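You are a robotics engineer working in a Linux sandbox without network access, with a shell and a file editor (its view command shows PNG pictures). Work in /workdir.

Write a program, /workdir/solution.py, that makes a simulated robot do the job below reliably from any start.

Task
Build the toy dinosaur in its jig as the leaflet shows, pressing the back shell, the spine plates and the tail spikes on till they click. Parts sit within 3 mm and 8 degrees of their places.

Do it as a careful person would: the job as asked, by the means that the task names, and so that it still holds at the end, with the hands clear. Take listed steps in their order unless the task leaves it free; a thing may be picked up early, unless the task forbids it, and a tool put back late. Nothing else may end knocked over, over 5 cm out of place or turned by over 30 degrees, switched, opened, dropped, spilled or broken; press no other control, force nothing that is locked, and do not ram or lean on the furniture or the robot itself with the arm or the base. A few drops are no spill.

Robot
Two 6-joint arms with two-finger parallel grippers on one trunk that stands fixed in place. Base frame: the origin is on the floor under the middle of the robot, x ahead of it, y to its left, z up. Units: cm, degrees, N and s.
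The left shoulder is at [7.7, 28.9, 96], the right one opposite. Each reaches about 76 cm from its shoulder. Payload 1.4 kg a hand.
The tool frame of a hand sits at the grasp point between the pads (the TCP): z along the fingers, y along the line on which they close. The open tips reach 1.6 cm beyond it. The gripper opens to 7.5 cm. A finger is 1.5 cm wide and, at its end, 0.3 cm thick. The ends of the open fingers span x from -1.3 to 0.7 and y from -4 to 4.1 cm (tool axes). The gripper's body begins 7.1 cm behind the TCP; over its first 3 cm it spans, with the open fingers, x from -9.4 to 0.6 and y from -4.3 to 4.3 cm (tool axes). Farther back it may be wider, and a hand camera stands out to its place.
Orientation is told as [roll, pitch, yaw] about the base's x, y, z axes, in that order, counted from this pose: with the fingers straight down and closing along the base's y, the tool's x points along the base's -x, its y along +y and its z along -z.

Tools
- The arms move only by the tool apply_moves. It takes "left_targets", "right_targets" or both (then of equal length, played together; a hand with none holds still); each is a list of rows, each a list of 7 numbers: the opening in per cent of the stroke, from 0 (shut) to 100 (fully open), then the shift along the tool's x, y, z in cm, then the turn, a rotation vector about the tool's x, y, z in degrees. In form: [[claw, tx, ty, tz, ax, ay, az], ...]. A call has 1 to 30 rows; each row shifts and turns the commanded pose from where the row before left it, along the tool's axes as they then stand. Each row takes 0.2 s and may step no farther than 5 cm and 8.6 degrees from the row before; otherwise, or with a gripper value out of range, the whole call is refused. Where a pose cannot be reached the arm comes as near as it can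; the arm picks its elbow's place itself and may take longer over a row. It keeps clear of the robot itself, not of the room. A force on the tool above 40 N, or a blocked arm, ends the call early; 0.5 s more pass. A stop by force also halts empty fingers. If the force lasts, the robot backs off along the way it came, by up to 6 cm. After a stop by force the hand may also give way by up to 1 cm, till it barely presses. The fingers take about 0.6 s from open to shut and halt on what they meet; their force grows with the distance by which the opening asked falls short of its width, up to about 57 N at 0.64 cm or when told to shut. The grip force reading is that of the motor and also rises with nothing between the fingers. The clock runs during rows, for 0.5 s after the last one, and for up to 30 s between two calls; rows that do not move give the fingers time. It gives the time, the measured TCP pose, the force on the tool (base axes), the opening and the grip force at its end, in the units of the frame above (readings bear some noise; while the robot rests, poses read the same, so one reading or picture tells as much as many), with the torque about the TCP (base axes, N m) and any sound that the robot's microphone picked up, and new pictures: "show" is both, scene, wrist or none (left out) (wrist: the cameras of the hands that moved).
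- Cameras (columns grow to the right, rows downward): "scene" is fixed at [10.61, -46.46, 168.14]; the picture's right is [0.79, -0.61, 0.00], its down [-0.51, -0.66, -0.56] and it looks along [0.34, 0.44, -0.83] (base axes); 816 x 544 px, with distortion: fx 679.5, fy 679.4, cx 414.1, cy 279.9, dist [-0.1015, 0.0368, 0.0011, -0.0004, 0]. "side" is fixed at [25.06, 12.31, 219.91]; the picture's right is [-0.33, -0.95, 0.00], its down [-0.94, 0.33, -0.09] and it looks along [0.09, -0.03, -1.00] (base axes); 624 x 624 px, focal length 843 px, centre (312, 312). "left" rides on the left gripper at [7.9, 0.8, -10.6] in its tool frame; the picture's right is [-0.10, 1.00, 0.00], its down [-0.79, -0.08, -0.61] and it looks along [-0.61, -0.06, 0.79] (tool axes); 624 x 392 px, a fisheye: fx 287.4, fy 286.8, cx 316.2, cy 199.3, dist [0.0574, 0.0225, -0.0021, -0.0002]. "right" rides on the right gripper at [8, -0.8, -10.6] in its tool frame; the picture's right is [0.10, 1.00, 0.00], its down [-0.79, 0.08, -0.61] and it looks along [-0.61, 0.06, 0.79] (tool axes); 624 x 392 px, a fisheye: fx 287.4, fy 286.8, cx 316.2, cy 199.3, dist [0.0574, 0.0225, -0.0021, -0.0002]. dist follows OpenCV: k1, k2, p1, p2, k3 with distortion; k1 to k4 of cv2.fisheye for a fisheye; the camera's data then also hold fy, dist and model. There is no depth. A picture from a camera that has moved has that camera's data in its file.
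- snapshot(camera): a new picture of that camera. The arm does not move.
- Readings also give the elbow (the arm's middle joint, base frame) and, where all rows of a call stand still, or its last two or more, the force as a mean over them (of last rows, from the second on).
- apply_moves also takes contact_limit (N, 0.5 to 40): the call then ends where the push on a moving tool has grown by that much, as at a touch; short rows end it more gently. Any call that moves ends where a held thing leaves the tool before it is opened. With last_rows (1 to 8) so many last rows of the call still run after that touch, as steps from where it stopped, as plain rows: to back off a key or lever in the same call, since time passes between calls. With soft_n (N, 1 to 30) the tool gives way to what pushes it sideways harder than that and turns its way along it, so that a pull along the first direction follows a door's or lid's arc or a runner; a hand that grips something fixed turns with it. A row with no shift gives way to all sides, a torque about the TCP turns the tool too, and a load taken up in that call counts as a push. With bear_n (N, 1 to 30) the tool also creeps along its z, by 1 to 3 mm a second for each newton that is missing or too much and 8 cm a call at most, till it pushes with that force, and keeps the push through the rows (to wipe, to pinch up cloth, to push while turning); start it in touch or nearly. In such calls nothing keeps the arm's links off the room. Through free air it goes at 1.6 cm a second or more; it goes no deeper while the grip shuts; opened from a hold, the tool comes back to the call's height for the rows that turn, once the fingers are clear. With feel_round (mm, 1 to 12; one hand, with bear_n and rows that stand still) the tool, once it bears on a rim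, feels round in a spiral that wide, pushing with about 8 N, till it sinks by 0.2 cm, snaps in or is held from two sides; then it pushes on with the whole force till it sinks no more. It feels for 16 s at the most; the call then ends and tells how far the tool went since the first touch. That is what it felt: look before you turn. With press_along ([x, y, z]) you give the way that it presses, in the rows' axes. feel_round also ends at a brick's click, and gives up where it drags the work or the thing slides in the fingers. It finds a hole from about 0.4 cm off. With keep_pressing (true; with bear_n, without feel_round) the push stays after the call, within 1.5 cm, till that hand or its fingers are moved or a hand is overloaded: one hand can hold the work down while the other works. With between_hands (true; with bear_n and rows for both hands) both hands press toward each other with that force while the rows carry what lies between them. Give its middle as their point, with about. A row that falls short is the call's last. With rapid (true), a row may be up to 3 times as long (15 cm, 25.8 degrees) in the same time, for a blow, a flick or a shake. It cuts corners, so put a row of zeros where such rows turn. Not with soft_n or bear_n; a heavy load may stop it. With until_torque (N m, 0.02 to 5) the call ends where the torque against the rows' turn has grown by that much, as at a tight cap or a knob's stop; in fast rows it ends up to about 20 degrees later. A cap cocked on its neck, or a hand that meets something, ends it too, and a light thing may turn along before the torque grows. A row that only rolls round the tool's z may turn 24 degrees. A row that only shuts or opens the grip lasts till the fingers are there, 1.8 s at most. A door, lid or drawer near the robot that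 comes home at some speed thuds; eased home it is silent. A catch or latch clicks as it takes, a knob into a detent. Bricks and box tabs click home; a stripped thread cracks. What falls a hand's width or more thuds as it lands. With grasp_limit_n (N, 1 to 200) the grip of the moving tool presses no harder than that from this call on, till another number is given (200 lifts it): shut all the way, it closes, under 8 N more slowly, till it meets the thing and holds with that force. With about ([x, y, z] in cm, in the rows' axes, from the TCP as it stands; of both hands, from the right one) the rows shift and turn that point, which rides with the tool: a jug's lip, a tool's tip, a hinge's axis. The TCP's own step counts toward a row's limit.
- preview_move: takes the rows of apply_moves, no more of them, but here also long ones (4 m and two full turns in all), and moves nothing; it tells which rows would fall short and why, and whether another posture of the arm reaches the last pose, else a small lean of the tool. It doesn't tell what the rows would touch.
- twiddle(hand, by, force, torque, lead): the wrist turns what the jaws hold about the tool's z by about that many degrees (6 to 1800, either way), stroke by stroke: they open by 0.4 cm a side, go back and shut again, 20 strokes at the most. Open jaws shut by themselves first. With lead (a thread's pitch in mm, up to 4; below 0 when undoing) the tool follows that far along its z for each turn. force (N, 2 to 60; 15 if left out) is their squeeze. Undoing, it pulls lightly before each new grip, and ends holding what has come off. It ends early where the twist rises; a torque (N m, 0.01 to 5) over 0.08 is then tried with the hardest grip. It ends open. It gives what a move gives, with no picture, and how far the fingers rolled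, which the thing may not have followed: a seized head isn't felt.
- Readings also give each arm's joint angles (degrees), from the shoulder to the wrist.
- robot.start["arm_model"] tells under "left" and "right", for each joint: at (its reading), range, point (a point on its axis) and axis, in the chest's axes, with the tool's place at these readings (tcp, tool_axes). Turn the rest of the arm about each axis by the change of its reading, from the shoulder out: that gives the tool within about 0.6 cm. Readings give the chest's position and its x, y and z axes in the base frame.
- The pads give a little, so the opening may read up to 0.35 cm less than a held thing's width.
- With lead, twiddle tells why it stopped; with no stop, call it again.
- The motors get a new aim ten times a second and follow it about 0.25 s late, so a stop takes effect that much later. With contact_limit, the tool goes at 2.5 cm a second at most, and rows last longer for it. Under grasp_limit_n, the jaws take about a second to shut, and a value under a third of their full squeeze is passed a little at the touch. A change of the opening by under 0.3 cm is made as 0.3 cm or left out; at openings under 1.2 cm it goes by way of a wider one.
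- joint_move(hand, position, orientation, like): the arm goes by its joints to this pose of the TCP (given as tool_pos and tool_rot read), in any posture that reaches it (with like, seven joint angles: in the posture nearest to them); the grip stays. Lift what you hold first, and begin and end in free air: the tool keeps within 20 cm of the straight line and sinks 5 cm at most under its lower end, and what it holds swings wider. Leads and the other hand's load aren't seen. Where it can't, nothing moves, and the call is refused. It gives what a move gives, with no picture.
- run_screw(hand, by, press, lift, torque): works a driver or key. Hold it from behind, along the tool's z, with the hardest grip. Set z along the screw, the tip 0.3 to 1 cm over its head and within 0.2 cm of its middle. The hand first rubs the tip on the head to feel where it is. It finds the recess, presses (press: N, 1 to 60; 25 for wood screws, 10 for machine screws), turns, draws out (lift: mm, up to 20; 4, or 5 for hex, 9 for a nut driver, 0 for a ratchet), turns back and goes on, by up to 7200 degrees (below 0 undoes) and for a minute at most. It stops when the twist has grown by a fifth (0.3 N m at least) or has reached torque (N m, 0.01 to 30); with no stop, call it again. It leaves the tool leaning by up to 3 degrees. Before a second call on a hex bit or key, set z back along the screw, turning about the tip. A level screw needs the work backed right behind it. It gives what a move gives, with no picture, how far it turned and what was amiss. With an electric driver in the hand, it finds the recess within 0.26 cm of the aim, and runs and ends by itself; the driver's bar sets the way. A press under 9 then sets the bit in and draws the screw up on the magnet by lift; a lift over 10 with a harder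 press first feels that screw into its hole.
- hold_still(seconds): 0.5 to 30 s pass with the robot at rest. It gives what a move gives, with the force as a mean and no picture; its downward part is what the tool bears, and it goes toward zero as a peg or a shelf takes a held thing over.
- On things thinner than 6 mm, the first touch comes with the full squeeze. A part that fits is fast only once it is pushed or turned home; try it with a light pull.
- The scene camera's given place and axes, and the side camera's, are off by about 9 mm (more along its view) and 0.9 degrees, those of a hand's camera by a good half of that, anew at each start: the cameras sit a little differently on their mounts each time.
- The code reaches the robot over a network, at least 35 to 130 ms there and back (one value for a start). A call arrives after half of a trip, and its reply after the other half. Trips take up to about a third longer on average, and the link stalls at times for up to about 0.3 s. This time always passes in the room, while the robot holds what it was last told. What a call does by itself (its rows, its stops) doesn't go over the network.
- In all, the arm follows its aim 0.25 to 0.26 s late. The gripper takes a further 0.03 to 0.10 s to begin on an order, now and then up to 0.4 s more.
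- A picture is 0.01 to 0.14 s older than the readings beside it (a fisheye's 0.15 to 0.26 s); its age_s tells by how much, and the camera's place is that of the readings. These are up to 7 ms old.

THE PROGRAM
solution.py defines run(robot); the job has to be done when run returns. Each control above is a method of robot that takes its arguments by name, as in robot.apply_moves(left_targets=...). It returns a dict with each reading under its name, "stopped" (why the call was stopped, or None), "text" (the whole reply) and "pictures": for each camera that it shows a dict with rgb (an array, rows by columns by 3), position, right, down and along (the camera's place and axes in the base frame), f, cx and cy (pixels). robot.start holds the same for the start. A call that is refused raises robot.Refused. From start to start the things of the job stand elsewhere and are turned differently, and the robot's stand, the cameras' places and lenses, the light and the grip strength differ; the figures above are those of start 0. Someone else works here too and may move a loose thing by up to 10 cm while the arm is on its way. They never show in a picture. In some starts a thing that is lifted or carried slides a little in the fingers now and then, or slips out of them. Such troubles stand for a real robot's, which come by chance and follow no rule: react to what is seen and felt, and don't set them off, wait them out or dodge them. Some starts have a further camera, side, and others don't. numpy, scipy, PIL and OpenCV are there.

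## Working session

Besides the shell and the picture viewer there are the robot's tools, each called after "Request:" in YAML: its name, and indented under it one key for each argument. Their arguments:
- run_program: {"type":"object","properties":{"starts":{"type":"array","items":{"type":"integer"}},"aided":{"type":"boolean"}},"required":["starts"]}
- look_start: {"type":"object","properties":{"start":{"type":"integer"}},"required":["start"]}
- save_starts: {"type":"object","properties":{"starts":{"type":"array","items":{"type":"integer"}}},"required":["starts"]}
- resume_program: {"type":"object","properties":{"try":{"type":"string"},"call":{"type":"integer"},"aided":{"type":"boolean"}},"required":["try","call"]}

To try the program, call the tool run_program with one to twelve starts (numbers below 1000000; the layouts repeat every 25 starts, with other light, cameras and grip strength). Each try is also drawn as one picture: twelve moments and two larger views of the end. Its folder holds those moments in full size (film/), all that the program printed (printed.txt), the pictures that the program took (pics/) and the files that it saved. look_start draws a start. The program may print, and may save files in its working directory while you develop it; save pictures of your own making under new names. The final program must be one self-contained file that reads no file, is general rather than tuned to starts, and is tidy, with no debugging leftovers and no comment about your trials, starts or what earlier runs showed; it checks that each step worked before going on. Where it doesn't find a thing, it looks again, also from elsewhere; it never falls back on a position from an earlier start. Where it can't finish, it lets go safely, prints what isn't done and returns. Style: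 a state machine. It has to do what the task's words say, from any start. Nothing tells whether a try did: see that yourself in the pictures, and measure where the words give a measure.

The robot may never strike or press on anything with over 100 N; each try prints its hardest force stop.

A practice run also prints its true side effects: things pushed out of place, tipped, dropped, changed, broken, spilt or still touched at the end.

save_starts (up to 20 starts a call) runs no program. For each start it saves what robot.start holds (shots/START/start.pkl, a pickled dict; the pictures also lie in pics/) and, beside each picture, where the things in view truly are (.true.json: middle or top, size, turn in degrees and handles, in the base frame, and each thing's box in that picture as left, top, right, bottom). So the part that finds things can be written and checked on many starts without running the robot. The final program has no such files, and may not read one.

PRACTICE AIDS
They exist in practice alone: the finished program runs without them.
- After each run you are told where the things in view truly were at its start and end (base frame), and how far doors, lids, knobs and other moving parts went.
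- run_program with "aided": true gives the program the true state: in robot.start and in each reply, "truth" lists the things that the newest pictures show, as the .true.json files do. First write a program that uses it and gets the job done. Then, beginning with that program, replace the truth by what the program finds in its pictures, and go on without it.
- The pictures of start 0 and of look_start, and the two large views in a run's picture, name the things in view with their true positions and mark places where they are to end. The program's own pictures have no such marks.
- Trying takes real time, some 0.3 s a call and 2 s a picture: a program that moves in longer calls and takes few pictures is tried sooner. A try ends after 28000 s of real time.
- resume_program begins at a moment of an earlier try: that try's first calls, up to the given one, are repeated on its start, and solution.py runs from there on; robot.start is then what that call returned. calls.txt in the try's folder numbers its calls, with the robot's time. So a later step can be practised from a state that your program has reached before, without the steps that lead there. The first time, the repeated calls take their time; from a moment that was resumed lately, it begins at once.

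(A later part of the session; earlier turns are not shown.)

```bash
cd /workdir && ls -la . src dev ex runs && wc -l src/*.py
```

```text
.:
total 120
drwxr-xr-x 10 agent agent  4096 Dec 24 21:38 .
drwxr-xr-x 22 root  root   4096 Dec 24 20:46 ..
-rw-r--r--  1 agent agent  1423 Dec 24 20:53 base0.py
-rw-r--r--  1 agent agent   171 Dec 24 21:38 build.sh
-rw-r--r--  1 agent agent   755 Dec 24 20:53 cam.py
drwxr-xr-x  2 agent agent  4096 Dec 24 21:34 dev
drwxr-xr-x  2 agent agent  4096 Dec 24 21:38 ex
-rw-r--r--  1 agent agent  2053 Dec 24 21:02 ex_common.py
-rw-r--r--  1 agent agent  1964 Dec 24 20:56 kin0.py
-rw-r--r--  1 agent agent   826 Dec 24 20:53 lay.py
-rw-r--r--  1 agent agent   155 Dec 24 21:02 mkex.sh
-rw-r--r--  1 agent agent   433 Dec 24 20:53 mont.py
drwxr-xr-x  2 agent agent  4096 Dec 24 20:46 pics
drwxr-xr-x  9 agent agent  4096 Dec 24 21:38 runs
drwxr-xr-x 27 agent agent  4096 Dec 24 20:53 shots
-rw-r--r--  1 agent agent 35696 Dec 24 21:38 solution.py
drwxr-xr-x  2 agent agent  4096 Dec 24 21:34 src
drwxr-xr-x  3 agent agent  4096 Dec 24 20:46 start0
-rw-r--r--  1 agent agent  1531 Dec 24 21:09 und.py
drwxr-xr-x  2 agent agent  4096 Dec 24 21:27 v
-rw-r--r--  1 agent agent   414 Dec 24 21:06 vw.py

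dev:
total 51748
drwxr-xr-x  2 agent agent     4096 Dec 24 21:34 .
drwxr-xr-x 10 agent agent     4096 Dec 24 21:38 ..
-rw-r--r--  1 agent agent     1009 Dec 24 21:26 P_back.pkl
-rw-r--r--  1 agent agent      813 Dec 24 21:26 P_belly.pkl
-rw-r--r--  1 agent agent     1118 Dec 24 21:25 P_head.pkl
-rw-r--r--  1 agent agent      816 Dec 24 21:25 P_leg.pkl
-rw-r--r--  1 agent agent      284 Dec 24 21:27 P_spike.pkl
-rw-r--r--  1 agent agent     1200 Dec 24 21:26 P_tail.pkl
-rw-r--r--  1 agent agent     5263 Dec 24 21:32 ba.py
-rw-r--r--  1 agent agent      885 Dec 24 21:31 c_plot.py
-rw-r--r--  1 agent agent      854 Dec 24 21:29 c_samples.py
-rw-r--r--  1 agent agent     1338 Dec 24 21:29 c_samples2.py
-rw-r--r--  1 agent agent     1073 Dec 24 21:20 finger1.pkl
-rw-r--r--  1 agent agent     1443 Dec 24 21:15 lib.py
-rw-r--r--  1 agent agent     3754 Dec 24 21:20 m_finger.py
-rw-r--r--  1 agent agent     6339 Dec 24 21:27 m_parts.py
-rw-r--r--  1 agent agent     2560 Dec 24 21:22 m_static.py
-rw-r--r--  1 agent agent     1279 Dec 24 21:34 reach1.py
-rw-r--r--  1 agent agent 31468968 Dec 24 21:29 samples.pkl
-rw-r--r--  1 agent agent 21405518 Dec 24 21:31 samples2.pkl
-rw-r--r--  1 agent agent     4827 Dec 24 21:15 static1.pkl
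-rw-r--r--  1 agent agent    14485 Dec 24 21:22 static2.pkl
-rw-r--r--  1 agent agent      182 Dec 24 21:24 statics.py
-rw-r--r--  1 agent agent     2335 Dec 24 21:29 truth.py

ex:
total 12
drwxr-xr-x  2 agent agent 4096 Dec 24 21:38 .
drwxr-xr-x 10 agent agent 4096 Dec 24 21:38 ..
-rw-r--r--  1 agent agent 2625 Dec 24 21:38 e1.py

runs:
total 36
drwxr-xr-x  9 agent agent 4096 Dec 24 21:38 .
drwxr-xr-x 10 agent agent 4096 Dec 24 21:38 ..
drwxr-xr-x  4 agent agent 4096 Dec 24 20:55 003_start0
drwxr-xr-x  4 agent agent 4096 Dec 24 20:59 004_start20
drwxr-xr-x  4 agent agent 4096 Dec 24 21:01 005_start20
drwxr-xr-x  4 agent agent 4096 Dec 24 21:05 006_start11
drwxr-xr-x  4 agent agent 4096 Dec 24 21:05 006_start7
drwxr-xr-x  4 agent agent 4096 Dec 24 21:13 007_start11
drwxr-xr-x  4 agent agent 4096 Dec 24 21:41 008_start11

src:
total 52
drwxr-xr-x  2 agent agent  4096 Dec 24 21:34 .
drwxr-xr-x 10 agent agent  4096 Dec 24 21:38 ..
-rw-r--r--  1 agent agent  6940 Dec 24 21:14 a_geometry.py
-rw-r--r--  1 agent agent  1705 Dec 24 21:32 b0_paints.py
-rw-r--r--  1 agent agent  8979 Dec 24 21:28 b1_models.py
-rw-r--r--  1 agent agent 11079 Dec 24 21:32 c_fitting.py
-rw-r--r--  1 agent agent  4368 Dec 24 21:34 d_kinematics.py
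  176 src/a_geometry.py
   40 src/b0_paints.py
  175 src/b1_models.py
  214 src/c_fitting.py
   83 src/d_kinematics.py
  688 total
```

```bash
cd /workdir && cat src/a_geometry.py src/d_kinematics.py && cat ex/e1.py && cat build.sh
```

```text
"""Builds the toy dinosaur in its jig.

Units are cm, degrees, N and s; poses are 4 x 4 matrices. The "world" frame is
the base frame, pinned to the jig and its table as they are first seen.
"""
import itertools

import cv2
import numpy as np
from scipy import ndimage
from scipy.spatial import ConvexHull


# ---------------------------------------------------------------- geometry

X, Y, Z = np.eye(3)


def unit(v):
    v = np.asarray(v, float)
    return v / np.maximum(np.linalg.norm(v, axis=-1, keepdims=True), 1e-12)


def length(v):
    return float(np.linalg.norm(v))


def rotation(vector):
    """The matrix of a rotation vector given in degrees."""
    return cv2.Rodrigues(np.radians(np.asarray(vector, float)))[0]


def rotation_vector(rot):
    """The rotation vector of a matrix, in degrees."""
    axis = np.array([rot[2, 1] - rot[1, 2], rot[0, 2] - rot[2, 0], rot[1, 0] - rot[0, 1]]) / 2
    sine, cosine = length(axis), (np.trace(rot) - 1) / 2
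    if sine < 1e-4 and cosine < 0:
        return np.degrees(cv2.Rodrigues(np.ascontiguousarray(rot))[0].ravel())
    return axis * np.degrees(np.arctan2(sine, cosine)) / max(sine, 1e-12)


def pose(position=(0, 0, 0), rot=None):
    out = np.eye(4)
    out[:3, 3] = position
    if rot is not None:
        out[:3, :3] = rot
    return out


def turned(vector):
    return pose(rot=rotation(vector))


def inverse(frame):
    return pose(-frame[:3, :3].T @ frame[:3, 3], frame[:3, :3].T)


def carry(frame, points):
    return np.asarray(points, float) @ frame[:3, :3].T + frame[:3, 3]


def shifted(frame, shift):
    return pose(frame[:3, 3] + shift, frame[:3, :3])


def twisted(frame, twist, pivot):
    """The frame shifted by twist[:3] and turned by twist[3:] about a world point."""
    rot = rotation(twist[3:])
    return pose(pivot + twist[:3] + rot @ (frame[:3, 3] - pivot), rot @ frame[:3, :3])


def twist_between(start, end, point=(0, 0, 0)):
    """Shift of a point riding on the frame, and turn, from start to end in world axes."""
    return np.r_[carry(end, point) - carry(start, point),
                 rotation_vector(end[:3, :3] @ start[:3, :3].T)]


def blend(start, end, share):
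    return twisted(start, twist_between(start, end) * share, start[:3, 3])


def angle_between(a, b):
    return float(np.degrees(np.arccos(np.clip(unit(a) @ unit(b), -1, 1))))


def heading(vector):
    return float(np.degrees(np.arctan2(vector[1], vector[0])))


def stiffness(shift, turn, axes=None):
    """The weight matrix of a pose known to these spreads (cm, degrees) along given axes."""
    spread = np.r_[np.broadcast_to(shift, 3), np.broadcast_to(turn, 3)]
    basis = np.kron(np.eye(2), np.eye(3) if axes is None else axes)
    return basis @ np.diag(spread ** -2.0) @ basis.T


class Shape:
    """A union of painted convex pieces. Rims are outlines of faces that border on a hollow."""

    def __init__(self, pieces, rims=()):
        vertices, planes, edges, sides, paints = [], [], [], [], []
        for points, paint in pieces:
            hull = ConvexHull(points)
            first = sum(map(len, vertices))
            face, corner = np.nonzero(hull.neighbors > np.arange(len(hull.simplices))[:, None])
            normals = hull.equations[np.c_[face, hull.neighbors[face, corner]], :3]
            bent = (normals[:, 0] * normals[:, 1]).sum(1) < 1 - 1e-9
            ends = hull.simplices[face[:, None], (corner[:, None] + [1, 2]) % 3]
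            edges.append(ends[bent] + first)
            sides.append(normals[bent])
            paints.append(np.full(bent.sum(), paint))
            planes.append(np.unique(hull.equations.round(6), axis=0))
            vertices.append(np.asarray(points, float))
        self.paints = np.array([paint for _, paint in pieces])
        self.centres = np.array([(v.min(0) + v.max(0)) / 2 for v in vertices])
        self.radii = np.array([np.linalg.norm(v - c, axis=1).max()
                               for v, c in zip(vertices, self.centres)])
        most = max(map(len, planes))
        self.planes = np.array([np.resize(p, (most, 4)) for p in planes], np.float32)
        self.corners = np.vstack(vertices)
        self.centre = (self.corners.min(0) + self.corners.max(0)) / 2
        self.radius = np.linalg.norm(self.corners - self.centre, axis=1).max()
        solid_edges = sum(map(len, edges))
        for line, normal in rims:
            line = np.asarray(line, float)
            index = np.arange(len(line) - 1) + sum(map(len, vertices))
            away = unit(np.cross(np.diff(line, axis=0), normal))
            edges.append(np.c_[index, index + 1])
            sides.append(np.stack([np.broadcast_to(normal, away.shape), away], 1))
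            paints.append(np.full(len(index), pieces[0][1]))
            vertices.append(line)
        self.vertices, self.edges = np.vstack(vertices), np.vstack(edges)
        self.sides, self.edge_paints = np.vstack(sides), np.concatenate(paints)
        self.is_rim = np.arange(len(self.edges)) >= solid_edges

    def first_hit(self, eye, rays):
        """Distance to, and paint of, what each unit ray from the eye meets first."""
        depth, paint = np.full(len(rays), np.inf), np.full(len(rays), -1)
        to_centre = self.centres - eye
        ahead = rays @ to_centre.T
        spare = (to_centre ** 2).sum(1) - self.radii ** 2
        ray, piece = np.nonzero((spare < 0) | (ahead > 0) & (ahead ** 2 > spare))
        if len(ray):
            height = (self.planes[..., :3] @ eye + self.planes[..., 3]).astype(np.float32)[piece]
            slope = (self.planes[piece, :, :3] @ rays[ray, :, None].astype(np.float32))[..., 0]
            cross = -height / np.where(slope == 0, 1e-9, slope)
            enter = np.where(slope < 0, cross, -np.inf).max(1)
            leave = np.where(slope >= 0, cross, np.inf).min(1)
            hit = np.nonzero((enter < leave) & (enter > 0))[0]
            hit = hit[np.argsort(-enter[hit])]
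            depth[ray[hit]], paint[ray[hit]] = enter[hit], self.paints[piece[hit]]
        return depth, paint

    def clearance(self, points, limit):
        """A lower bound of each point's distance from the shape, cut off at the limit."""
        out = np.full(len(points), float(limit))
        apart = ((points[:, None] - self.centres) ** 2).sum(2)
        point, piece = np.nonzero(apart < (self.radii + limit) ** 2)
        if len(point):
            planes = self.planes[piece]
            height = (planes[..., :3] @ points[point, :, None].astype(np.float32))[..., 0]
            np.minimum.at(out, point, (height + planes[..., 3]).max(1))
        return out


class Body:
    """A shape at a pose. Fitting moves it about its pivot, held by its prior."""

    def __init__(self, shape, frame, name=""):
        self.shape, self.pose, self.name = shape, frame, name
        self.pivot = shape.centre
        self.prior = None

    @property
    def centre(self):
        return carry(self.pose, self.shape.centre)


# ---------------------------------------------------------------- kinematics

MOTORS = [0, 1, 3, 4, 5, 6]


def read_pose(reply, side):
    roll, pitch, yaw = reply[side + "_tool_rot"]
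    return pose(reply[side + "_tool_pos"],
                rotation(Z * yaw) @ rotation(Y * pitch) @ rotation(X * roll) @ np.diag([-1.0, 1, -1]))


class Chain:
    """One arm's joints in the base frame. Angles and poses may come in batches."""

    def __init__(self, start, side):
        model = start["arm_model"][side]
        chest = pose(start["chest position"], np.array(start["chest axes"]).T)
        self.home = np.array(model["at"])[MOTORS]
        self.low, self.high = np.array(model["range"])[MOTORS].T
        self.points = carry(chest, np.array(model["point"])[MOTORS])
        self.axes = unit(np.array(model["axis"])[MOTORS] @ chest[:3, :3].T)
        left, _, right = np.linalg.svd(np.array(model["tool_axes"]).T)
        self.tool = chest @ pose(model["tcp"], left @ right)
        self.generators = np.zeros((6, 4, 4))
        for generator, axis, point in zip(self.generators, self.axes, self.points):
            generator[:3, :3] = np.cross(np.eye(3), axis)
            generator[:3, 3] = np.cross(point, axis)

    def links(self, angles):
        """How each of the six links has moved from the home posture."""
        turn = np.radians(angles - self.home)[..., None, None]
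        links = np.eye(4) + np.sin(turn) * self.generators + (1 - np.cos(turn)) * (self.generators @ self.generators)
        for k in range(1, 6):
            links[..., k, :, :] = links[..., k - 1, :, :] @ links[..., k, :, :]
        return links

    def forward(self, angles):
        return self.links(angles)[..., 5, :, :] @ self.tool

    def joints(self, angles):
        """The tool's pose, and a point on and the direction of each joint's axis."""
        links = self.links(angles)
        points = (links[..., :3, :3] @ self.points[..., None])[..., 0] + links[..., :3, 3]
        return links[..., 5, :, :] @ self.tool, points, (links[..., :3, :3] @ self.axes[..., None])[..., 0]

    def jacobian(self, angles):
        """The tool's pose, and its shift (cm) and turn (degrees) per degree of each joint."""
        tool, points, axes = self.joints(angles)
        shift = np.radians(np.cross(axes, tool[..., None, :3, 3] - points))
        return tool, np.concatenate([shift, axes], -1).swapaxes(-1, -2)

    def solve(self, goal, angles=None, rounds=14):
        """Joint angles for the goal, and by how much (about in cm) they miss it."""
        if angles is None:
            angles = self.first_guess(goal)
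        scale = np.array([1, 1, 1, 0.3, 0.3, 0.3])
        for _ in range(rounds):
            tool, jacobian = self.jacobian(angles)
            turn = np.cross(tool[..., :3, :3], goal[..., :3, :3], axis=-2).sum(-1) / 2
            miss = np.concatenate([goal[..., :3, 3] - tool[..., :3, 3], np.degrees(turn)], -1) * scale
            if np.abs(miss).max() < 1e-4:
                break
            across = (jacobian * scale[:, None]).swapaxes(-1, -2)
            step = np.linalg.solve(across @ across.swapaxes(-1, -2) + 2e-5 * np.eye(6), across @ miss[..., None])[..., 0]
            step *= np.minimum(1, 25 / np.maximum(np.abs(step).max(-1, keepdims=True), 1e-9))
            angles = np.clip(angles + step, self.low, self.high)
        flipped = (tool[..., :3, :3] * goal[..., :3, :3]).sum((-1, -2)) < 1
        return angles, np.linalg.norm(miss, axis=-1) + 30 * flipped

    def first_guess(self, goal):
        """A posture near the goal: the arm swung toward the wrist, the hand rolled to suit."""
        wrist = goal[..., :3, 3] - 16.7 * goal[..., :3, 2] - 4.4 * goal[..., :3, 0] - self.points[0]
        swing = np.arctan2(wrist[..., 1], wrist[..., 0])
        angles = np.zeros(swing.shape + (6,)) + [0, 40, 70, 60, 90, 0]
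        angles[..., 0] = np.degrees(swing) * np.sign(self.axes[0, 2])
        outward = np.cos(swing) * goal[..., 0, 2] + np.sin(swing) * goal[..., 1, 2]
        angles[..., 3] -= np.degrees(np.arctan2(outward, -goal[..., 2, 2]))
        tool, _, axes = self.joints(angles)
        sine = (np.cross(tool[..., :3, 1], goal[..., :3, 1]) * axes[..., 5, :]).sum(-1)
        angles[..., 5] = np.degrees(np.arctan2(sine, (tool[..., :3, 1] * goal[..., :3, 1]).sum(-1)))
        return np.clip(angles, self.low, self.high)

import pickle
DOWN=np.diag([-1.,1,-1,1])
LOG=[]
class A:
    def __init__(s,robot,side):
        s.robot,s.side=robot,side; s.K=Chain(robot.start,side); s.aim=read_pose(robot.start,side); s.claw=100
    def rows(s,goal):
        tw=twist_between(s.aim,goal); n=int(max(1,np.ceil(length(tw[:3])/3),np.ceil(length(tw[3:])/7.5))); rows=[]; a=s.aim
        for k in range(n):
            b=blend(s.aim,goal,(k+1)/n); d=inverse(a)@b; rows.append([s.claw,*map(float,d[:3,3]),*map(float,rotation_vector(d[:3,:3]))]); a=b
        return rows
    def go(s,goal,label,rest=2,**k):
        r=s.robot.apply_moves(**{s.side+'_targets':s.rows(goal)+[[s.claw,0,0,0,0,0,0]]*rest},**k); s.aim=goal; s.log(label,r); return r
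    def log(s,label,r):
        s.r=r; LOG.append((s.side,label,s.aim,{k:v for k,v in r.items() if k!='pictures'},r.get('pictures',{}).get(s.side)))
    def jump(s,T):
        from scipy.spatial.transform import Rotation as Rot
        r=s.robot.joint_move(hand=s.side,position=list(map(float,T[:3,3])),orientation=list(map(float,Rot.from_matrix((T@DOWN)[:3,:3]).as_euler('xyz',degrees=True)))); s.aim=T; s.log('jump',r)
def run(robot):
    for side,p,yaw,pitch in (('left',(38,14,86),-60,-10),('right',(42,-12,84),50,-20)):
        a=A(robot,side); T=pose(p,rotation(Z*yaw)@rotation(Y*pitch))@DOWN; home=a.aim
        a.jump(T); q=a.K.solve(T)[0]
        for k,d in enumerate([.15]*10+[-.15]*20+[.15]*14):
            q=q+d*np.array([1,1,1,2,2,2]); a.go(a.K.forward(q),'stair',show='wrist' if k%3==0 and side=='left' else 'none')
        for k in range(3): a.log('still',robot.hold_still(seconds=2))
        for k in range(16):
            q=q+np.random.uniform(-1.5,1.5,6); a.go(a.K.forward(q),'rand',rest=0)
        if side=='right':
            T=pose((46,-3,78),rotation(Z*40))@DOWN; a.claw=0; a.go(shifted(T,Z*6),'over'); a.go(T,'over',show='wrist')
            r=a.go(shifted(T,Z*-6),'touch',contact_limit=4,rest=0,show='wrist'); print(r['text'])
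            for k in range(3): a.go(a.aim,'after',show='none')
            for k in range(6): a.go(shifted(a.aim,Z*-.3),'press',show='wrist' if k%2 else 'none')
            for k in range(9): a.go(shifted(a.aim,Z*.3),'ease',show='wrist' if k%3==2 else 'none')
            r=a.go(a.aim,'bear',rest=12,bear_n=12,show='wrist'); print(r['text'])
            a.go(a.aim,'after')
            a.go(shifted(a.aim,Z*2),'up',show='wrist')
            print(robot.preview_move(right_targets=[[0,0,0,-1,0,0,0]]))
            a.go(shifted(a.aim,Z*10),'up')
        a.jump(home)
    pickle.dump((LOG,{k:v for k,v in robot.start.items() if k!='pictures'}),open('log.pkl','wb'))
cd /workdir; cat src/*.py > solution.py; [ -n "$1" ] && cat "$@" >> solution.py; python3 -c "import ast;ast.parse(open('/workdir/solution.py').read())"; wc -l solution.py
```

```bash
cd /workdir && cat src/b0_paints.py src/b1_models.py src/c_fitting.py
```

```text
# ---------------------------------------------------------------- colours

MAT, BLUE, WHITE, GREEN, TEAL, CREAM, YELLOW, ORANGE, RED, DARK = range(10)
# Per paint, the corners of the region of log(red / green), log(blue / green) that it shows in any light.
PAINT_REGIONS = [
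    [(0.15, -0.17), (0.21, -0.22), (0.23, -0.3), (0.17, -0.26)], [(-0.18, 0.23), (-0.15, 0.13), (-0.05, 0.08)],
    [(-0.03, 0.03), (0.05, -0.08), (0, -0.05)], [(-0.2, -0.17), (-0.55, -0.42), (-0.75, -0.75), (-0.11, -0.42)],
    [(-0.2, -0.02), (-0.8, -0.11), (-0.8, -0.17), (-0.22, -0.13)], [(-0.01, -0.12), (0.05, -0.5), (0.16, -0.47)],
    [(0.11, -0.5), (0.15, -0.5), (0.19, -1.45), (0.13, -1.45)], [(0.32, -0.26), (0.48, -0.42), (0.6, -1), (0.48, -0.8)],
    [(0.35, -0.02), (1.15, -0.04), (1.15, -0.16)], [(-0.04, 0.06), (0.05, -0.06), (0, 0)]]
MAT_CHROMA = np.array([0.2, -0.24])


def chroma(rgb):
    logs = np.log(np.maximum(rgb, 0) + 10.0)
    return logs[..., ::2] - logs[..., 1:2]


def chroma_cells(values):
    return np.clip(np.asarray(values) * 100 + 150.5, 0, 300).astype(np.int32)


def make_paint_table():
    table = []
    for corners in PAINT_REGIONS:
        outside = cv2.fillConvexPoly(np.ones((301, 301), np.uint8), cv2.convexHull(chroma_cells(corners)), 0)
        table.append(np.exp(-0.5 * (ndimage.distance_transform_edt(outside.T) / 4.5) ** 2))
    return np.array(table, np.float32)


PAINT_TABLE = make_paint_table()


def paint_match(rgb, paint):
    """How well colours suit a paint, from 0 to 1."""
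    cells = chroma_cells(chroma(rgb))
    match = PAINT_TABLE[paint, cells[..., 0], cells[..., 1]]
    return np.where(paint == DARK, match * np.clip((135 - rgb.mean(-1)) / 40, 0, 1), match)


# ---------------------------------------------------------------- shapes

def box(x0, x1, y0, y1, z0, z1):
    return np.array(list(itertools.product((x0, x1), (y0, y1), (z0, z1))), float)


def loft(rings, paint):
    return [(np.vstack(pair), paint) for pair in zip(rings, rings[1:])]


def circle(centre, radius, corners=12):
    """A level circle that runs clockwise, as the rim of a hole does."""
    angle = -np.linspace(0, 2 * np.pi, corners + 1)
    return np.asarray(centre, float) + radius * np.c_[np.cos(angle), np.sin(angle), 0 * angle]


def rectangle(x0, x1, y0, y1, z):
    return np.array([(x0, y0, z), (x1, y0, z), (x1, y1, z), (x0, y1, z), (x0, y0, z)], float)


# Per level z of a finger: its back edge (x) and its inner and outer face (y).
FINGER_LEVELS = [(1.63, -0.42, 0, 0.36), (0.9, -1.05, 0, 0.47), (0.2, -1.62, 0, 0.58), (-0.52, -2.1, 0, 0.69),
                 (-2.33, -3.87, 0.14, 1.43), (-3.25, -4.7, 0.22, 1.8), (-4.15, -5.95, 0.3, 2.17),
                 (-5.9, -9.4, 0.45, 2.7)]
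FINGERS = [Shape(loft([box(back, 0.42, side * inner, side * outer, z, z)[::2]
                       for z, back, inner, outer in FINGER_LEVELS], DARK)) for side in (1, -1)]
PALM = Shape([(box(-9.4, 0.6, -4.4, 4.4, -11, -6.9), DARK), (box(-9, 0.8, -6.4, 6.4, -7, -5.6), DARK)])


def gripper(tool, width):
    return [Body(FINGERS[0], tool @ pose(Y * width / 2), "finger"),
            Body(FINGERS[1], tool @ pose(-Y * width / 2), "finger"), Body(PALM, tool, "palm")]


def oval(a, b, power=2.0, corners=16):
    """A superellipse with these half axes, as rows of two coordinates."""
    angle = np.linspace(0, 2 * np.pi, corners, endpoint=False)
    ring = np.c_[np.cos(angle), np.sin(angle)].round(9)
    return np.sign(ring) * np.abs(ring) ** (2 / power) * [a, b]


def section(x, half_width, bottom, top, power=2.0, corners=16):
    ring = oval(half_width, (top - bottom) / 2, power, corners) + [0, (top + bottom) / 2]
    return np.insert(ring, 0, x, axis=1)


def level(z, half_depth, half_width, power=2.0, corners=16, x=0.0, y=0.0):
    return np.insert(oval(half_depth, half_width, power, corners) + [x, y], 2, z, axis=1)


def stud(height, neck, reach, flange, thickness):
    """A flanged stud that stands out along -x."""
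    return [(np.vstack([section(x, radius, height - radius, height + radius) for x in ends]), GREEN)
            for radius, ends in ((neck, (0.05, -reach)), (flange, (-reach, -reach - thickness)))]


def boss(x, z, paint):
    return np.vstack([level(h, 0.93, 0.48, 2.9, 12, x) for h in (z, z - 1.2)]), paint


def slot(x, z):
    return rectangle(x - 0.43, x + 0.43, -0.18, 0.18, z)[::-1], Z


def mirrored(points):
    return [np.asarray(points, float) * [x, y, 1] for x in (1, -1) for y in (1, -1)]


def flat(points, z=0.0):
    return np.insert(np.asarray(points, float), 2, z, axis=1)


def make_bench():
    """Jig, mat and racks. The origin lies on the mat under the cradle; the head end is +y."""
    jig = [(box(-2.6, 2.6, -6.87, 6.87, 1, 3.8), WHITE), (box(-5.44, 5.44, -19.46, 15.96, 0, 1), BLUE),
           (box(-4.71, -3.3, 10.22, 14.23, 1, 1.01), WHITE), (box(-4.71, -3.3, -18.02, -14.01, 1, 1.01), WHITE)]
    jig_rims = [(rectangle(-2.6, 2.6, -6.87, 6.87, 3.8), Z)]
    for half, y0, y1 in ((1.65, 11.04, 13.51), (2.19, -17.99, -14.33)):
        jig.append((box(-half, half, y0, y1, 1, 4.2), WHITE))
        jig += [(box(side * half, side * (half - 0.35), y0, y1, 4.2, 4.69), WHITE) for side in (1, -1)]
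        top = rectangle(0.35 - half, half - 0.35, y0, y1, 4.2)
        jig_rims += [(top[:2], Z), (top[2:4], Z)]
    racks = [(3.5, 11.98, -42.75, -23.77), (-3, 0, -40.75, -24.76)]
    rack_rims = [(rectangle(*rack, 1.2), Z) for rack in racks]
    rack_rims += [(circle((-1.5, -38.76 + 4 * k, 1.2), 0.26), Z) for k in range(4)]
    mat = [(box(*MAT_EDGES, TABLE_Z, 0), MAT), (box(-17.04, -15.61, -45.78, -36.77, 0, 0.01), WHITE)]
    return [Body(Shape(jig, jig_rims), np.eye(4), "jig"), Body(Shape(mat), np.eye(4), "mat"),
            Body(Shape([(box(*rack, 0, 1.2), WHITE) for rack in racks], rack_rims), np.eye(4), "racks")]


def make_belly():
    """The origin is the middle of the top face; x runs along the shell."""
    stations = [(4.37, 2.71, 2.6), (5.22, 2.6, 2.42), (5.98, 2.25, 2.24), (6.54, 1.79, 1.87), (6.8, 1.24, 1.38)]
    notch = 0.88

    def wall(x, width, depth, z):
        return x, width * (1 - (z / depth) ** 3.8) ** (1 / 3.8), -z

    keel = [wall(*s, notch + (s[2] - notch) * share) for s in stations for share in (0, 0.3, 0.6, 0.85, 0.97)]
    edge = [(3.61, 2.71, 2.6)] + stations
    corner = [wall(*s, z) for s in edge for z in (0, notch)] + [*box(3.61, 6.8, 0.51, 0.51, -notch, 0)[::1]]
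    pieces = [np.vstack(mirrored(keel)), box(-2.79, 2.79, -2.7, 2.7, -notch, 0), *mirrored(corner)]
    middle = [(2.11, 0), (2.11, 2.34), (2.79, 2.34), (2.79, 2.7), (0, 2.7)]
    end = [(3.61, 2.34), (4.39, 2.34), (4.39, 1.09), (6.44, 1.09), (6.44, 0.51), (6.8, 0.51),
           *[s[:2] for s in edge[::-1]], (3.61, 2.34)]
    rims = [(line[::way], Z) for face in (middle, end) for line, way in zip(mirrored(flat(face)), (1, -1, -1, 1))]
    rims += [(circle(centre, 0.23), Z) for centre in mirrored((*PEG, 0))]
    return Shape([(piece, CREAM) for piece in pieces], rims)


def make_back():
    """The origin is the middle of the face that meets the belly."""
    plan = np.vstack(mirrored(flat([(0.675, 1), (0.778, 0.957), (0.937, 0.718), (0.985, 0.533), (1, 0.4)])))
    rings = [plan * [a, b, 0] + Z * z for z, a, b in ((0, 6.79, 2.68), (0.78, 6.8, 2.66), (1.56, 6.53, 2.52),
                                                      (2.27, 5.93, 2.0), (3.05, 4.12, 1.3), (3.5, 2.13, 0.43))]
    pegs = [(np.vstack([level(z, 0.2, 0.2, 2, 8, x, y) for z in (0.1, -0.6)]), TEAL)
            for x, y, _ in mirrored((*PEG, 0))]
    return Shape(loft(rings[:4], TEAL) + [(np.vstack(rings[3:]), TEAL)] + pegs
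                 + [boss(*s, TEAL) for s in BACK_SLOTS], [slot(*s) for s in BACK_SLOTS])


def make_leg():
    """The origin lies under the flat inner face; x points to the toes."""
    rings = [level(z, a, b, 2.6, 20, a) for z, a, b in (
        (0, 0.96, 1.14), (0.1, 0.98, 1.18), (1.39, 0.77, 0.89), (2.33, 0.8, 0.97), (3.56, 0.885, 1.29),
        (4.67, 0.885, 1.29), (5.35, 0.705, 0.98), (5.7, 0.39, 0.4))]
    return Shape([(np.vstack(rings[a:b]), GREEN) for a, b in ((0, 3), (2, 4), (3, 6), (5, 8))]
                 + stud(4.35, 0.35, 0.54, 0.62, 0.21))


def make_head():
    """The origin lies under the face that carries the stud; x points to the snout."""
    rings = [section(*s, 2.83, 20) for s in (
        (0, 1.19, 0, 2.58), (2.08, 1.0, 0.32, 2.42), (3.63, 0.865, 0.38, 2.12), (4.89, 1.07, 0, 2.24),
        (6.41, 0.915, 0.05, 1.75), (7.48, 0.63, 0.15, 1.27), (7.81, 0.24, 0.44, 0.97))]
    return Shape([(np.vstack(rings[a:b]), GREEN) for a, b in ((0, 2), (1, 3), (2, 4), (3, 5), (4, 7))]
                 + stud(1.05, 0.45, 0.52, 0.775, 0.2) + [boss(*NECK_SLOT, GREEN)], [slot(*NECK_SLOT)])


def make_tail():
    """The origin lies under the face that carries the stud; x points to the club."""
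    rings = [section(*s, 20) for s in (
        (0, 1.185, 0, 2.59, 2.85), (3.23, 1.005, 0.03, 2.14, 2.85), (6.21, 0.825, 0.04, 1.57, 2.85),
        (7.27, 1.595, 0, 1.45, 4.8), (11.22, 1.595, 0, 1.47, 4.8), (12.07, 0.7, 0.37, 1.13, 4.8),
        (12.19, 0.25, 0.51, 0.93, 4.8))]
    return Shape([(np.vstack(rings[a:b]), GREEN) for a, b in ((0, 3), (2, 4), (3, 7))]
                 + stud(1.05, 0.45, 0.52, 0.775, 0.2) + [boss(*s, GREEN) for s in TAIL_SLOTS],
                 [slot(*s) for s in TAIL_SLOTS] + [(circle(hole, 0.225), Z) for hole in CLUB_HOLES])


def make_plate(half_width, height, paint):
    """The origin is the middle of the shoulder over the tab; x runs along the plate."""
    edge = [(0.7, 0.15, 0), (half_width, 0.15, 0.466 * height), (0.16, 0.15, height)]
    face = [(0.64, 0.25, 0.06), (half_width - 0.08, 0.25, 0.466 * height), (0.11, 0.25, height - 0.08)]
    return Shape([(np.vstack(mirrored(edge + face)), paint), (box(-0.4, 0.4, -0.15, 0.15, -0.7, 0.1), paint)])


def make_spike():
    """The origin is the middle of the shoulder over the pin."""
    body = np.vstack([level(z, r, r) for z, r in ((0, 0.6), (0.9, 0.6), (2.58, 0.15))])
    return Shape([(body, CREAM), (np.vstack([level(z, 0.2, 0.2, 2, 8) for z in (0.1, -0.63)]), CREAM)])


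TABLE_Z = -0.8
MAT_EDGES = (-17.46, 15.42, -47.21, 38.73)
PEG = (1.3, 1.6)
BACK_SLOTS = [(4.8, 3.12), (2.4, 3.52), (0, 3.62), (-2.4, 3.52), (-4.8, 3.12)]
NECK_SLOT = (1.71, 2.68)
TAIL_SLOTS = [(1.61, 2.6), (4.3, 2.14)]
CLUB_HOLES = [(x, y, 1.41) for x in (8.11, 10.51) for y in (0.9, -0.9)]
SHAPES = {"belly": make_belly(), "back": make_back(), "leg": make_leg(), "head": make_head(),
          "tail": make_tail(), "spike": make_spike(), "small plate": make_plate(0.94, 1.89, YELLOW),
          "medium plate": make_plate(1.05, 2.45, ORANGE), "large plate": make_plate(1.1, 2.96, RED)}


# ---------------------------------------------------------------- pictures and fitting

LENS_CIRCLE = 345
EDGE_SWELL = 0.3


class View:
    """One picture of a hand camera, with the camera's pose in the world."""

    def __init__(self, picture, frame, balance=(0.0, 0.0)):
        gains = np.exp(-np.insert(balance, 1, 0.0)).astype(np.float32)
        self.image = (picture["rgb"] + np.float32(10)) * gains - 10
        self.focal = np.array([picture["f"], picture.get("fy", picture["f"])])
        self.middle = np.array([picture["cx"], picture["cy"]])
        self.bend = np.r_[picture["dist"][3::-1], 1.0]
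        self.size = np.array(self.image.shape[1::-1])
        self.pose = frame
        self.pivot = np.array([0.0, 0.0, 13.0])
        self.prior = None
        self.blockers = []

    @property
    def eye(self):
        return self.pose[:3, 3]

    def project(self, points):
        local = (points - self.eye) @ self.pose[:3, :3]
        across = np.maximum(np.hypot(local[..., 0], local[..., 1]), 1e-9)
        angle = np.minimum(np.arctan2(across, local[..., 2]), 1.5)
        scale = angle * np.polyval(self.bend, angle ** 2) / across
        return local[..., :2] * scale[..., None] * self.focal + self.middle

    def rays(self, pixels):
        flat = (np.asarray(pixels, float) - self.middle) / self.focal
        radius = np.maximum(np.linalg.norm(flat, axis=-1, keepdims=True), 1e-9)
        angle = radius
        for _ in range(8):
            angle = radius / np.polyval(self.bend, angle ** 2)
        return np.concatenate([flat / radius * np.sin(angle), np.cos(angle)], -1) @ self.pose[:3, :3].T

    def on_level(self, pixels, height):
        rays = self.rays(pixels)
        return self.eye + rays * ((height - self.eye[2]) / np.minimum(rays[..., 2:], -1e-3))

    def contains(self, pixels, margin=4):
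        inside = ((pixels > margin) & (pixels < self.size - 1 - margin)).all(-1)
        return inside & (np.linalg.norm(pixels - self.size / 2, axis=-1) < LENS_CIRCLE - margin)

    def sample(self, pixels):
        pixels = pixels.astype(np.float32)
        return cv2.remap(self.image, pixels[..., 0], pixels[..., 1], cv2.INTER_LINEAR,
                         borderMode=cv2.BORDER_REPLICATE)


def first_hit(bodies, eye, rays):
    """Distance, paint and index of the body that each ray meets first."""
    depth, paint, which = np.full(len(rays), np.inf), np.full(len(rays), -1), np.full(len(rays), -1)
    for index, body in enumerate(bodies):
        to_centre = body.centre - eye
        ahead, spare = rays @ to_centre, to_centre @ to_centre - body.shape.radius ** 2
        near = np.nonzero((spare < 0) | (ahead > 0) & (ahead ** 2 > spare))[0]
        if len(near):
            met, colour = body.shape.first_hit(carry(inverse(body.pose), eye), rays[near] @ body.pose[:3, :3])
            first = met < depth[near]
            near = near[first]
            depth[near], paint[near], which[near] = met[first], colour[first], index
    return depth, paint, which


class Outline:
    """The points of a body's contour that a view should show, and the edges found near them."""

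    def __init__(self, view, body, scene, most=400):
        self.view, self.body, shape = view, body, body.shape
        eye = carry(inverse(body.pose), view.eye)
        start, end = shape.vertices[shape.edges[:, 0]], shape.vertices[shape.edges[:, 1]]
        facing = ((eye - start)[:, None] * shape.sides).sum(2) > 0
        edge = np.nonzero(np.where(shape.is_rim, facing[:, 0], facing[:, 0] != facing[:, 1]))[0]
        start, end = start[edge], end[edge]
        spans = np.cumsum(np.linalg.norm(unit(start - eye) - unit(end - eye), axis=1)) * view.focal[0]
        self.spacing = max(1.5, spans[-1] / (3 * most))
        marks = np.arange(self.spacing / 2, spans[-1], self.spacing)
        slot = np.searchsorted(spans, marks)
        share = 1 - (spans[slot] - marks) / np.diff(spans, prepend=0)[slot]
        edge, along = edge[slot], (end - start)[slot]
        points = start[slot] + along * share[:, None]
        rim = shape.is_rim[edge]
        outward = unit(np.cross(along, points - eye))
        hint = np.where(rim[:, None], shape.sides[edge, 1], shape.sides[edge].sum(1))
        outward *= np.sign((outward * hint).sum(1))[:, None]
        outward = outward @ body.pose[:3, :3].T

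        world = carry(body.pose, points)
        keep = np.nonzero(view.contains(view.project(world)))[0]
        keep = keep[self._visible(world[keep], outward[keep], rim[keep], shape.edge_paints[edge[keep]], scene)]
        if len(keep) > most:
            self.spacing *= len(keep) / most
            keep = keep[np.linspace(0, len(keep) - 1, most).astype(int)]
        self.points, self.edge, self.share, self.rim = points[keep], edge[keep], share[keep], rim[keep]
        self.paint = shape.edge_paints[self.edge]
        self.pixels = view.project(world[keep])
        tangent = unit(view.project(world[keep] + 0.01 * unit(along[keep]) @ body.pose[:3, :3].T) - self.pixels)
        normals = tangent[:, ::-1] * [1, -1]
        push = view.project(world[keep] + 0.01 * outward[keep]) - self.pixels
        self.normals = normals * np.sign((normals * push).sum(1))[:, None]
        self.swell = 0.0
        self.support = np.zeros(len(keep))

    def __len__(self):
        return len(self.points)

    def _visible(self, world, outward, rim, paint, scene):
        eye = self.view.eye
        distance = np.linalg.norm(world - eye, axis=1)
        pixel = distance / self.view.focal[0]
        step = outward * (np.where(rim, 0.8, 1.6) * pixel)[:, None]
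        bodies = [self.body] + [b for b in [*scene, *self.view.blockers] if b is not self.body]
        hits = first_hit(bodies, eye, unit(np.vstack([world - step, world + step]) - eye))
        (near, far), (own_paint, other_paint), (owner, other) = (h.reshape(2, -1) for h in hits)
        slack = 0.12 + 6 * pixel
        clear = (owner == 0) & (own_paint == paint) & (far > distance - slack)
        return clear & np.where(rim, (near > distance - slack) & (other == 0) & (other_paint == paint),
                                (other_paint != paint) & (near > distance - 3 * slack))

    def search(self, reach):
        """Finds the likeliest edges within reach (pixels) along each normal."""
        step = 0.5 if reach <= 8 else 1.0
        gap = int(round(2 / step))
        offsets = np.arange(-reach - 3, reach + 3.01, step)
        line = self.pixels[:, None] + offsets[:, None] * self.normals[:, None]
        side = (self.normals[:, ::-1] * [1, -1])[:, None]
        profile = sum(self.view.sample(line + k * side) for k in (-1, 0, 1)) / 3
        slope = ndimage.gaussian_filter1d(profile, 0.8 / step, axis=1, order=1) / step
        inner, outer = np.roll(profile, gap, 1), np.roll(profile, -gap, 1)
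        grey = slope.mean(2)
        strength = np.sqrt(0.5 * grey ** 2 + 2 * ((slope - grey[..., None]) ** 2).sum(2))
        contrast = strength / ((inner + outer).mean(2) / 2 + 25)
        match = paint_match(profile, self.paint[:, None])
        within, beyond = np.roll(match, gap, 1), np.roll(match, -gap, 1)
        score = contrast ** 2 / (contrast ** 2 + 0.03 ** 2) * np.where(
            self.rim[:, None], within * (grey < 0), within * (1 - 0.8 * beyond))
        before, after = np.roll(strength, 1, 1), np.roll(strength, -1, 1)
        score *= (strength > before) & (strength >= after) & (np.abs(offsets) <= reach)
        score *= self.view.contains(line, 1)
        best = np.argsort(-score, axis=1)[:, :3]
        refined = offsets + step * np.clip((after - before) / np.maximum(
            4 * strength - 2 * (before + after), 1e-6), -0.5, 0.5)
        self.found = np.take_along_axis(refined, best, 1)
        self.scores = np.take_along_axis(score, best, 1)

    def equations(self, spread):
        """World points, their pixel gradients, the misses and the weights at this spread."""
        view, world = self.view, carry(self.body.pose, self.points)
        pixels = view.project(world + 1e-3 * np.vstack([np.zeros(3), np.eye(3)])[:, None])
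        across = ((pixels - self.pixels) * self.normals).sum(2)
        gradient = (across[1:] - across[0]).T * 1e3
        misses = self.found - (across[0] + self.swell * ~self.rim)[:, None]
        odds = self.scores * np.exp(-0.5 * (misses / spread) ** 2)
        self.support = odds.max(1)
        total = odds.sum(1) + 1e-12
        weight = total / (total + 0.15) * min(self.spacing, 8) / 8 / (0.45 * spread) ** 2
        return world, gradient, (odds * misses).sum(1) / total, weight


def adjust(outlines, free, spread):
    """One Gauss-Newton step on the free views and bodies. Returns their joint weight matrix."""
    size = 6 * len(free)
    normal, rhs = np.eye(size + len(outlines)) * 1e-6, np.zeros(size + len(outlines))
    slots = {id(item): 6 * k for k, item in enumerate(free)}
    for k, outline in enumerate(outlines):
        world, gradient, miss, weight = outline.equations(spread)
        columns, blocks = [size + k], [~outline.rim[:, None]]
        for item, sign in ((outline.body, 1), (outline.view, -1)):
            if id(item) in slots:
                lever = np.radians(np.cross(world - carry(item.pose, item.pivot), gradient))
                columns += range(slots[id(item)], slots[id(item)] + 6)
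                blocks += [sign * gradient, sign * lever]
        jacobian = np.hstack(blocks)
        normal[np.ix_(columns, columns)] += jacobian.T @ (jacobian * weight[:, None])
        rhs[columns] += jacobian.T @ (miss * weight)
        normal[size + k, size + k] += EDGE_SWELL ** -2
        rhs[size + k] -= outline.swell * EDGE_SWELL ** -2
    for k, item in enumerate(free):
        expected, weights = item.prior
        normal[6 * k:6 * k + 6, 6 * k:6 * k + 6] += weights
        rhs[6 * k:6 * k + 6] += weights @ twist_between(item.pose, expected, item.pivot)
    step = np.linalg.solve(normal, rhs)
    for k, item in enumerate(free):
        item.pose = twisted(item.pose, step[6 * k:6 * k + 6], carry(item.pose, item.pivot))
    for k, outline in enumerate(outlines):
        outline.swell += step[size + k]
    return normal


def fit(pairs, free, scene, reaches=(10, 4), most=400):
    """Moves the free views and bodies till each (view, body) pair's contour lies on the edges."""
    for reach in reaches:
        outlines = [o for o in (Outline(view, body, scene, most) for view, body in pairs) if len(o)]
        for outline in outlines:
            outline.search(reach)
        for spread in np.geomspace(0.6 * reach, max(0.8, 0.12 * reach), 6):
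            normal = adjust(outlines, free, spread)
    covariance = np.linalg.inv(normal)
    for k, item in enumerate(free):
        item.covariance = covariance[6 * k:6 * k + 6, 6 * k:6 * k + 6]
    return outlines


def support(outlines, body=None):
    """The share of the expected contour that the pictures bear out."""
    chosen = [o for o in outlines if body is None or o.body is body]
    return sum(o.support.sum() * o.spacing for o in chosen) / max(sum(len(o) * o.spacing for o in chosen), 20)
```

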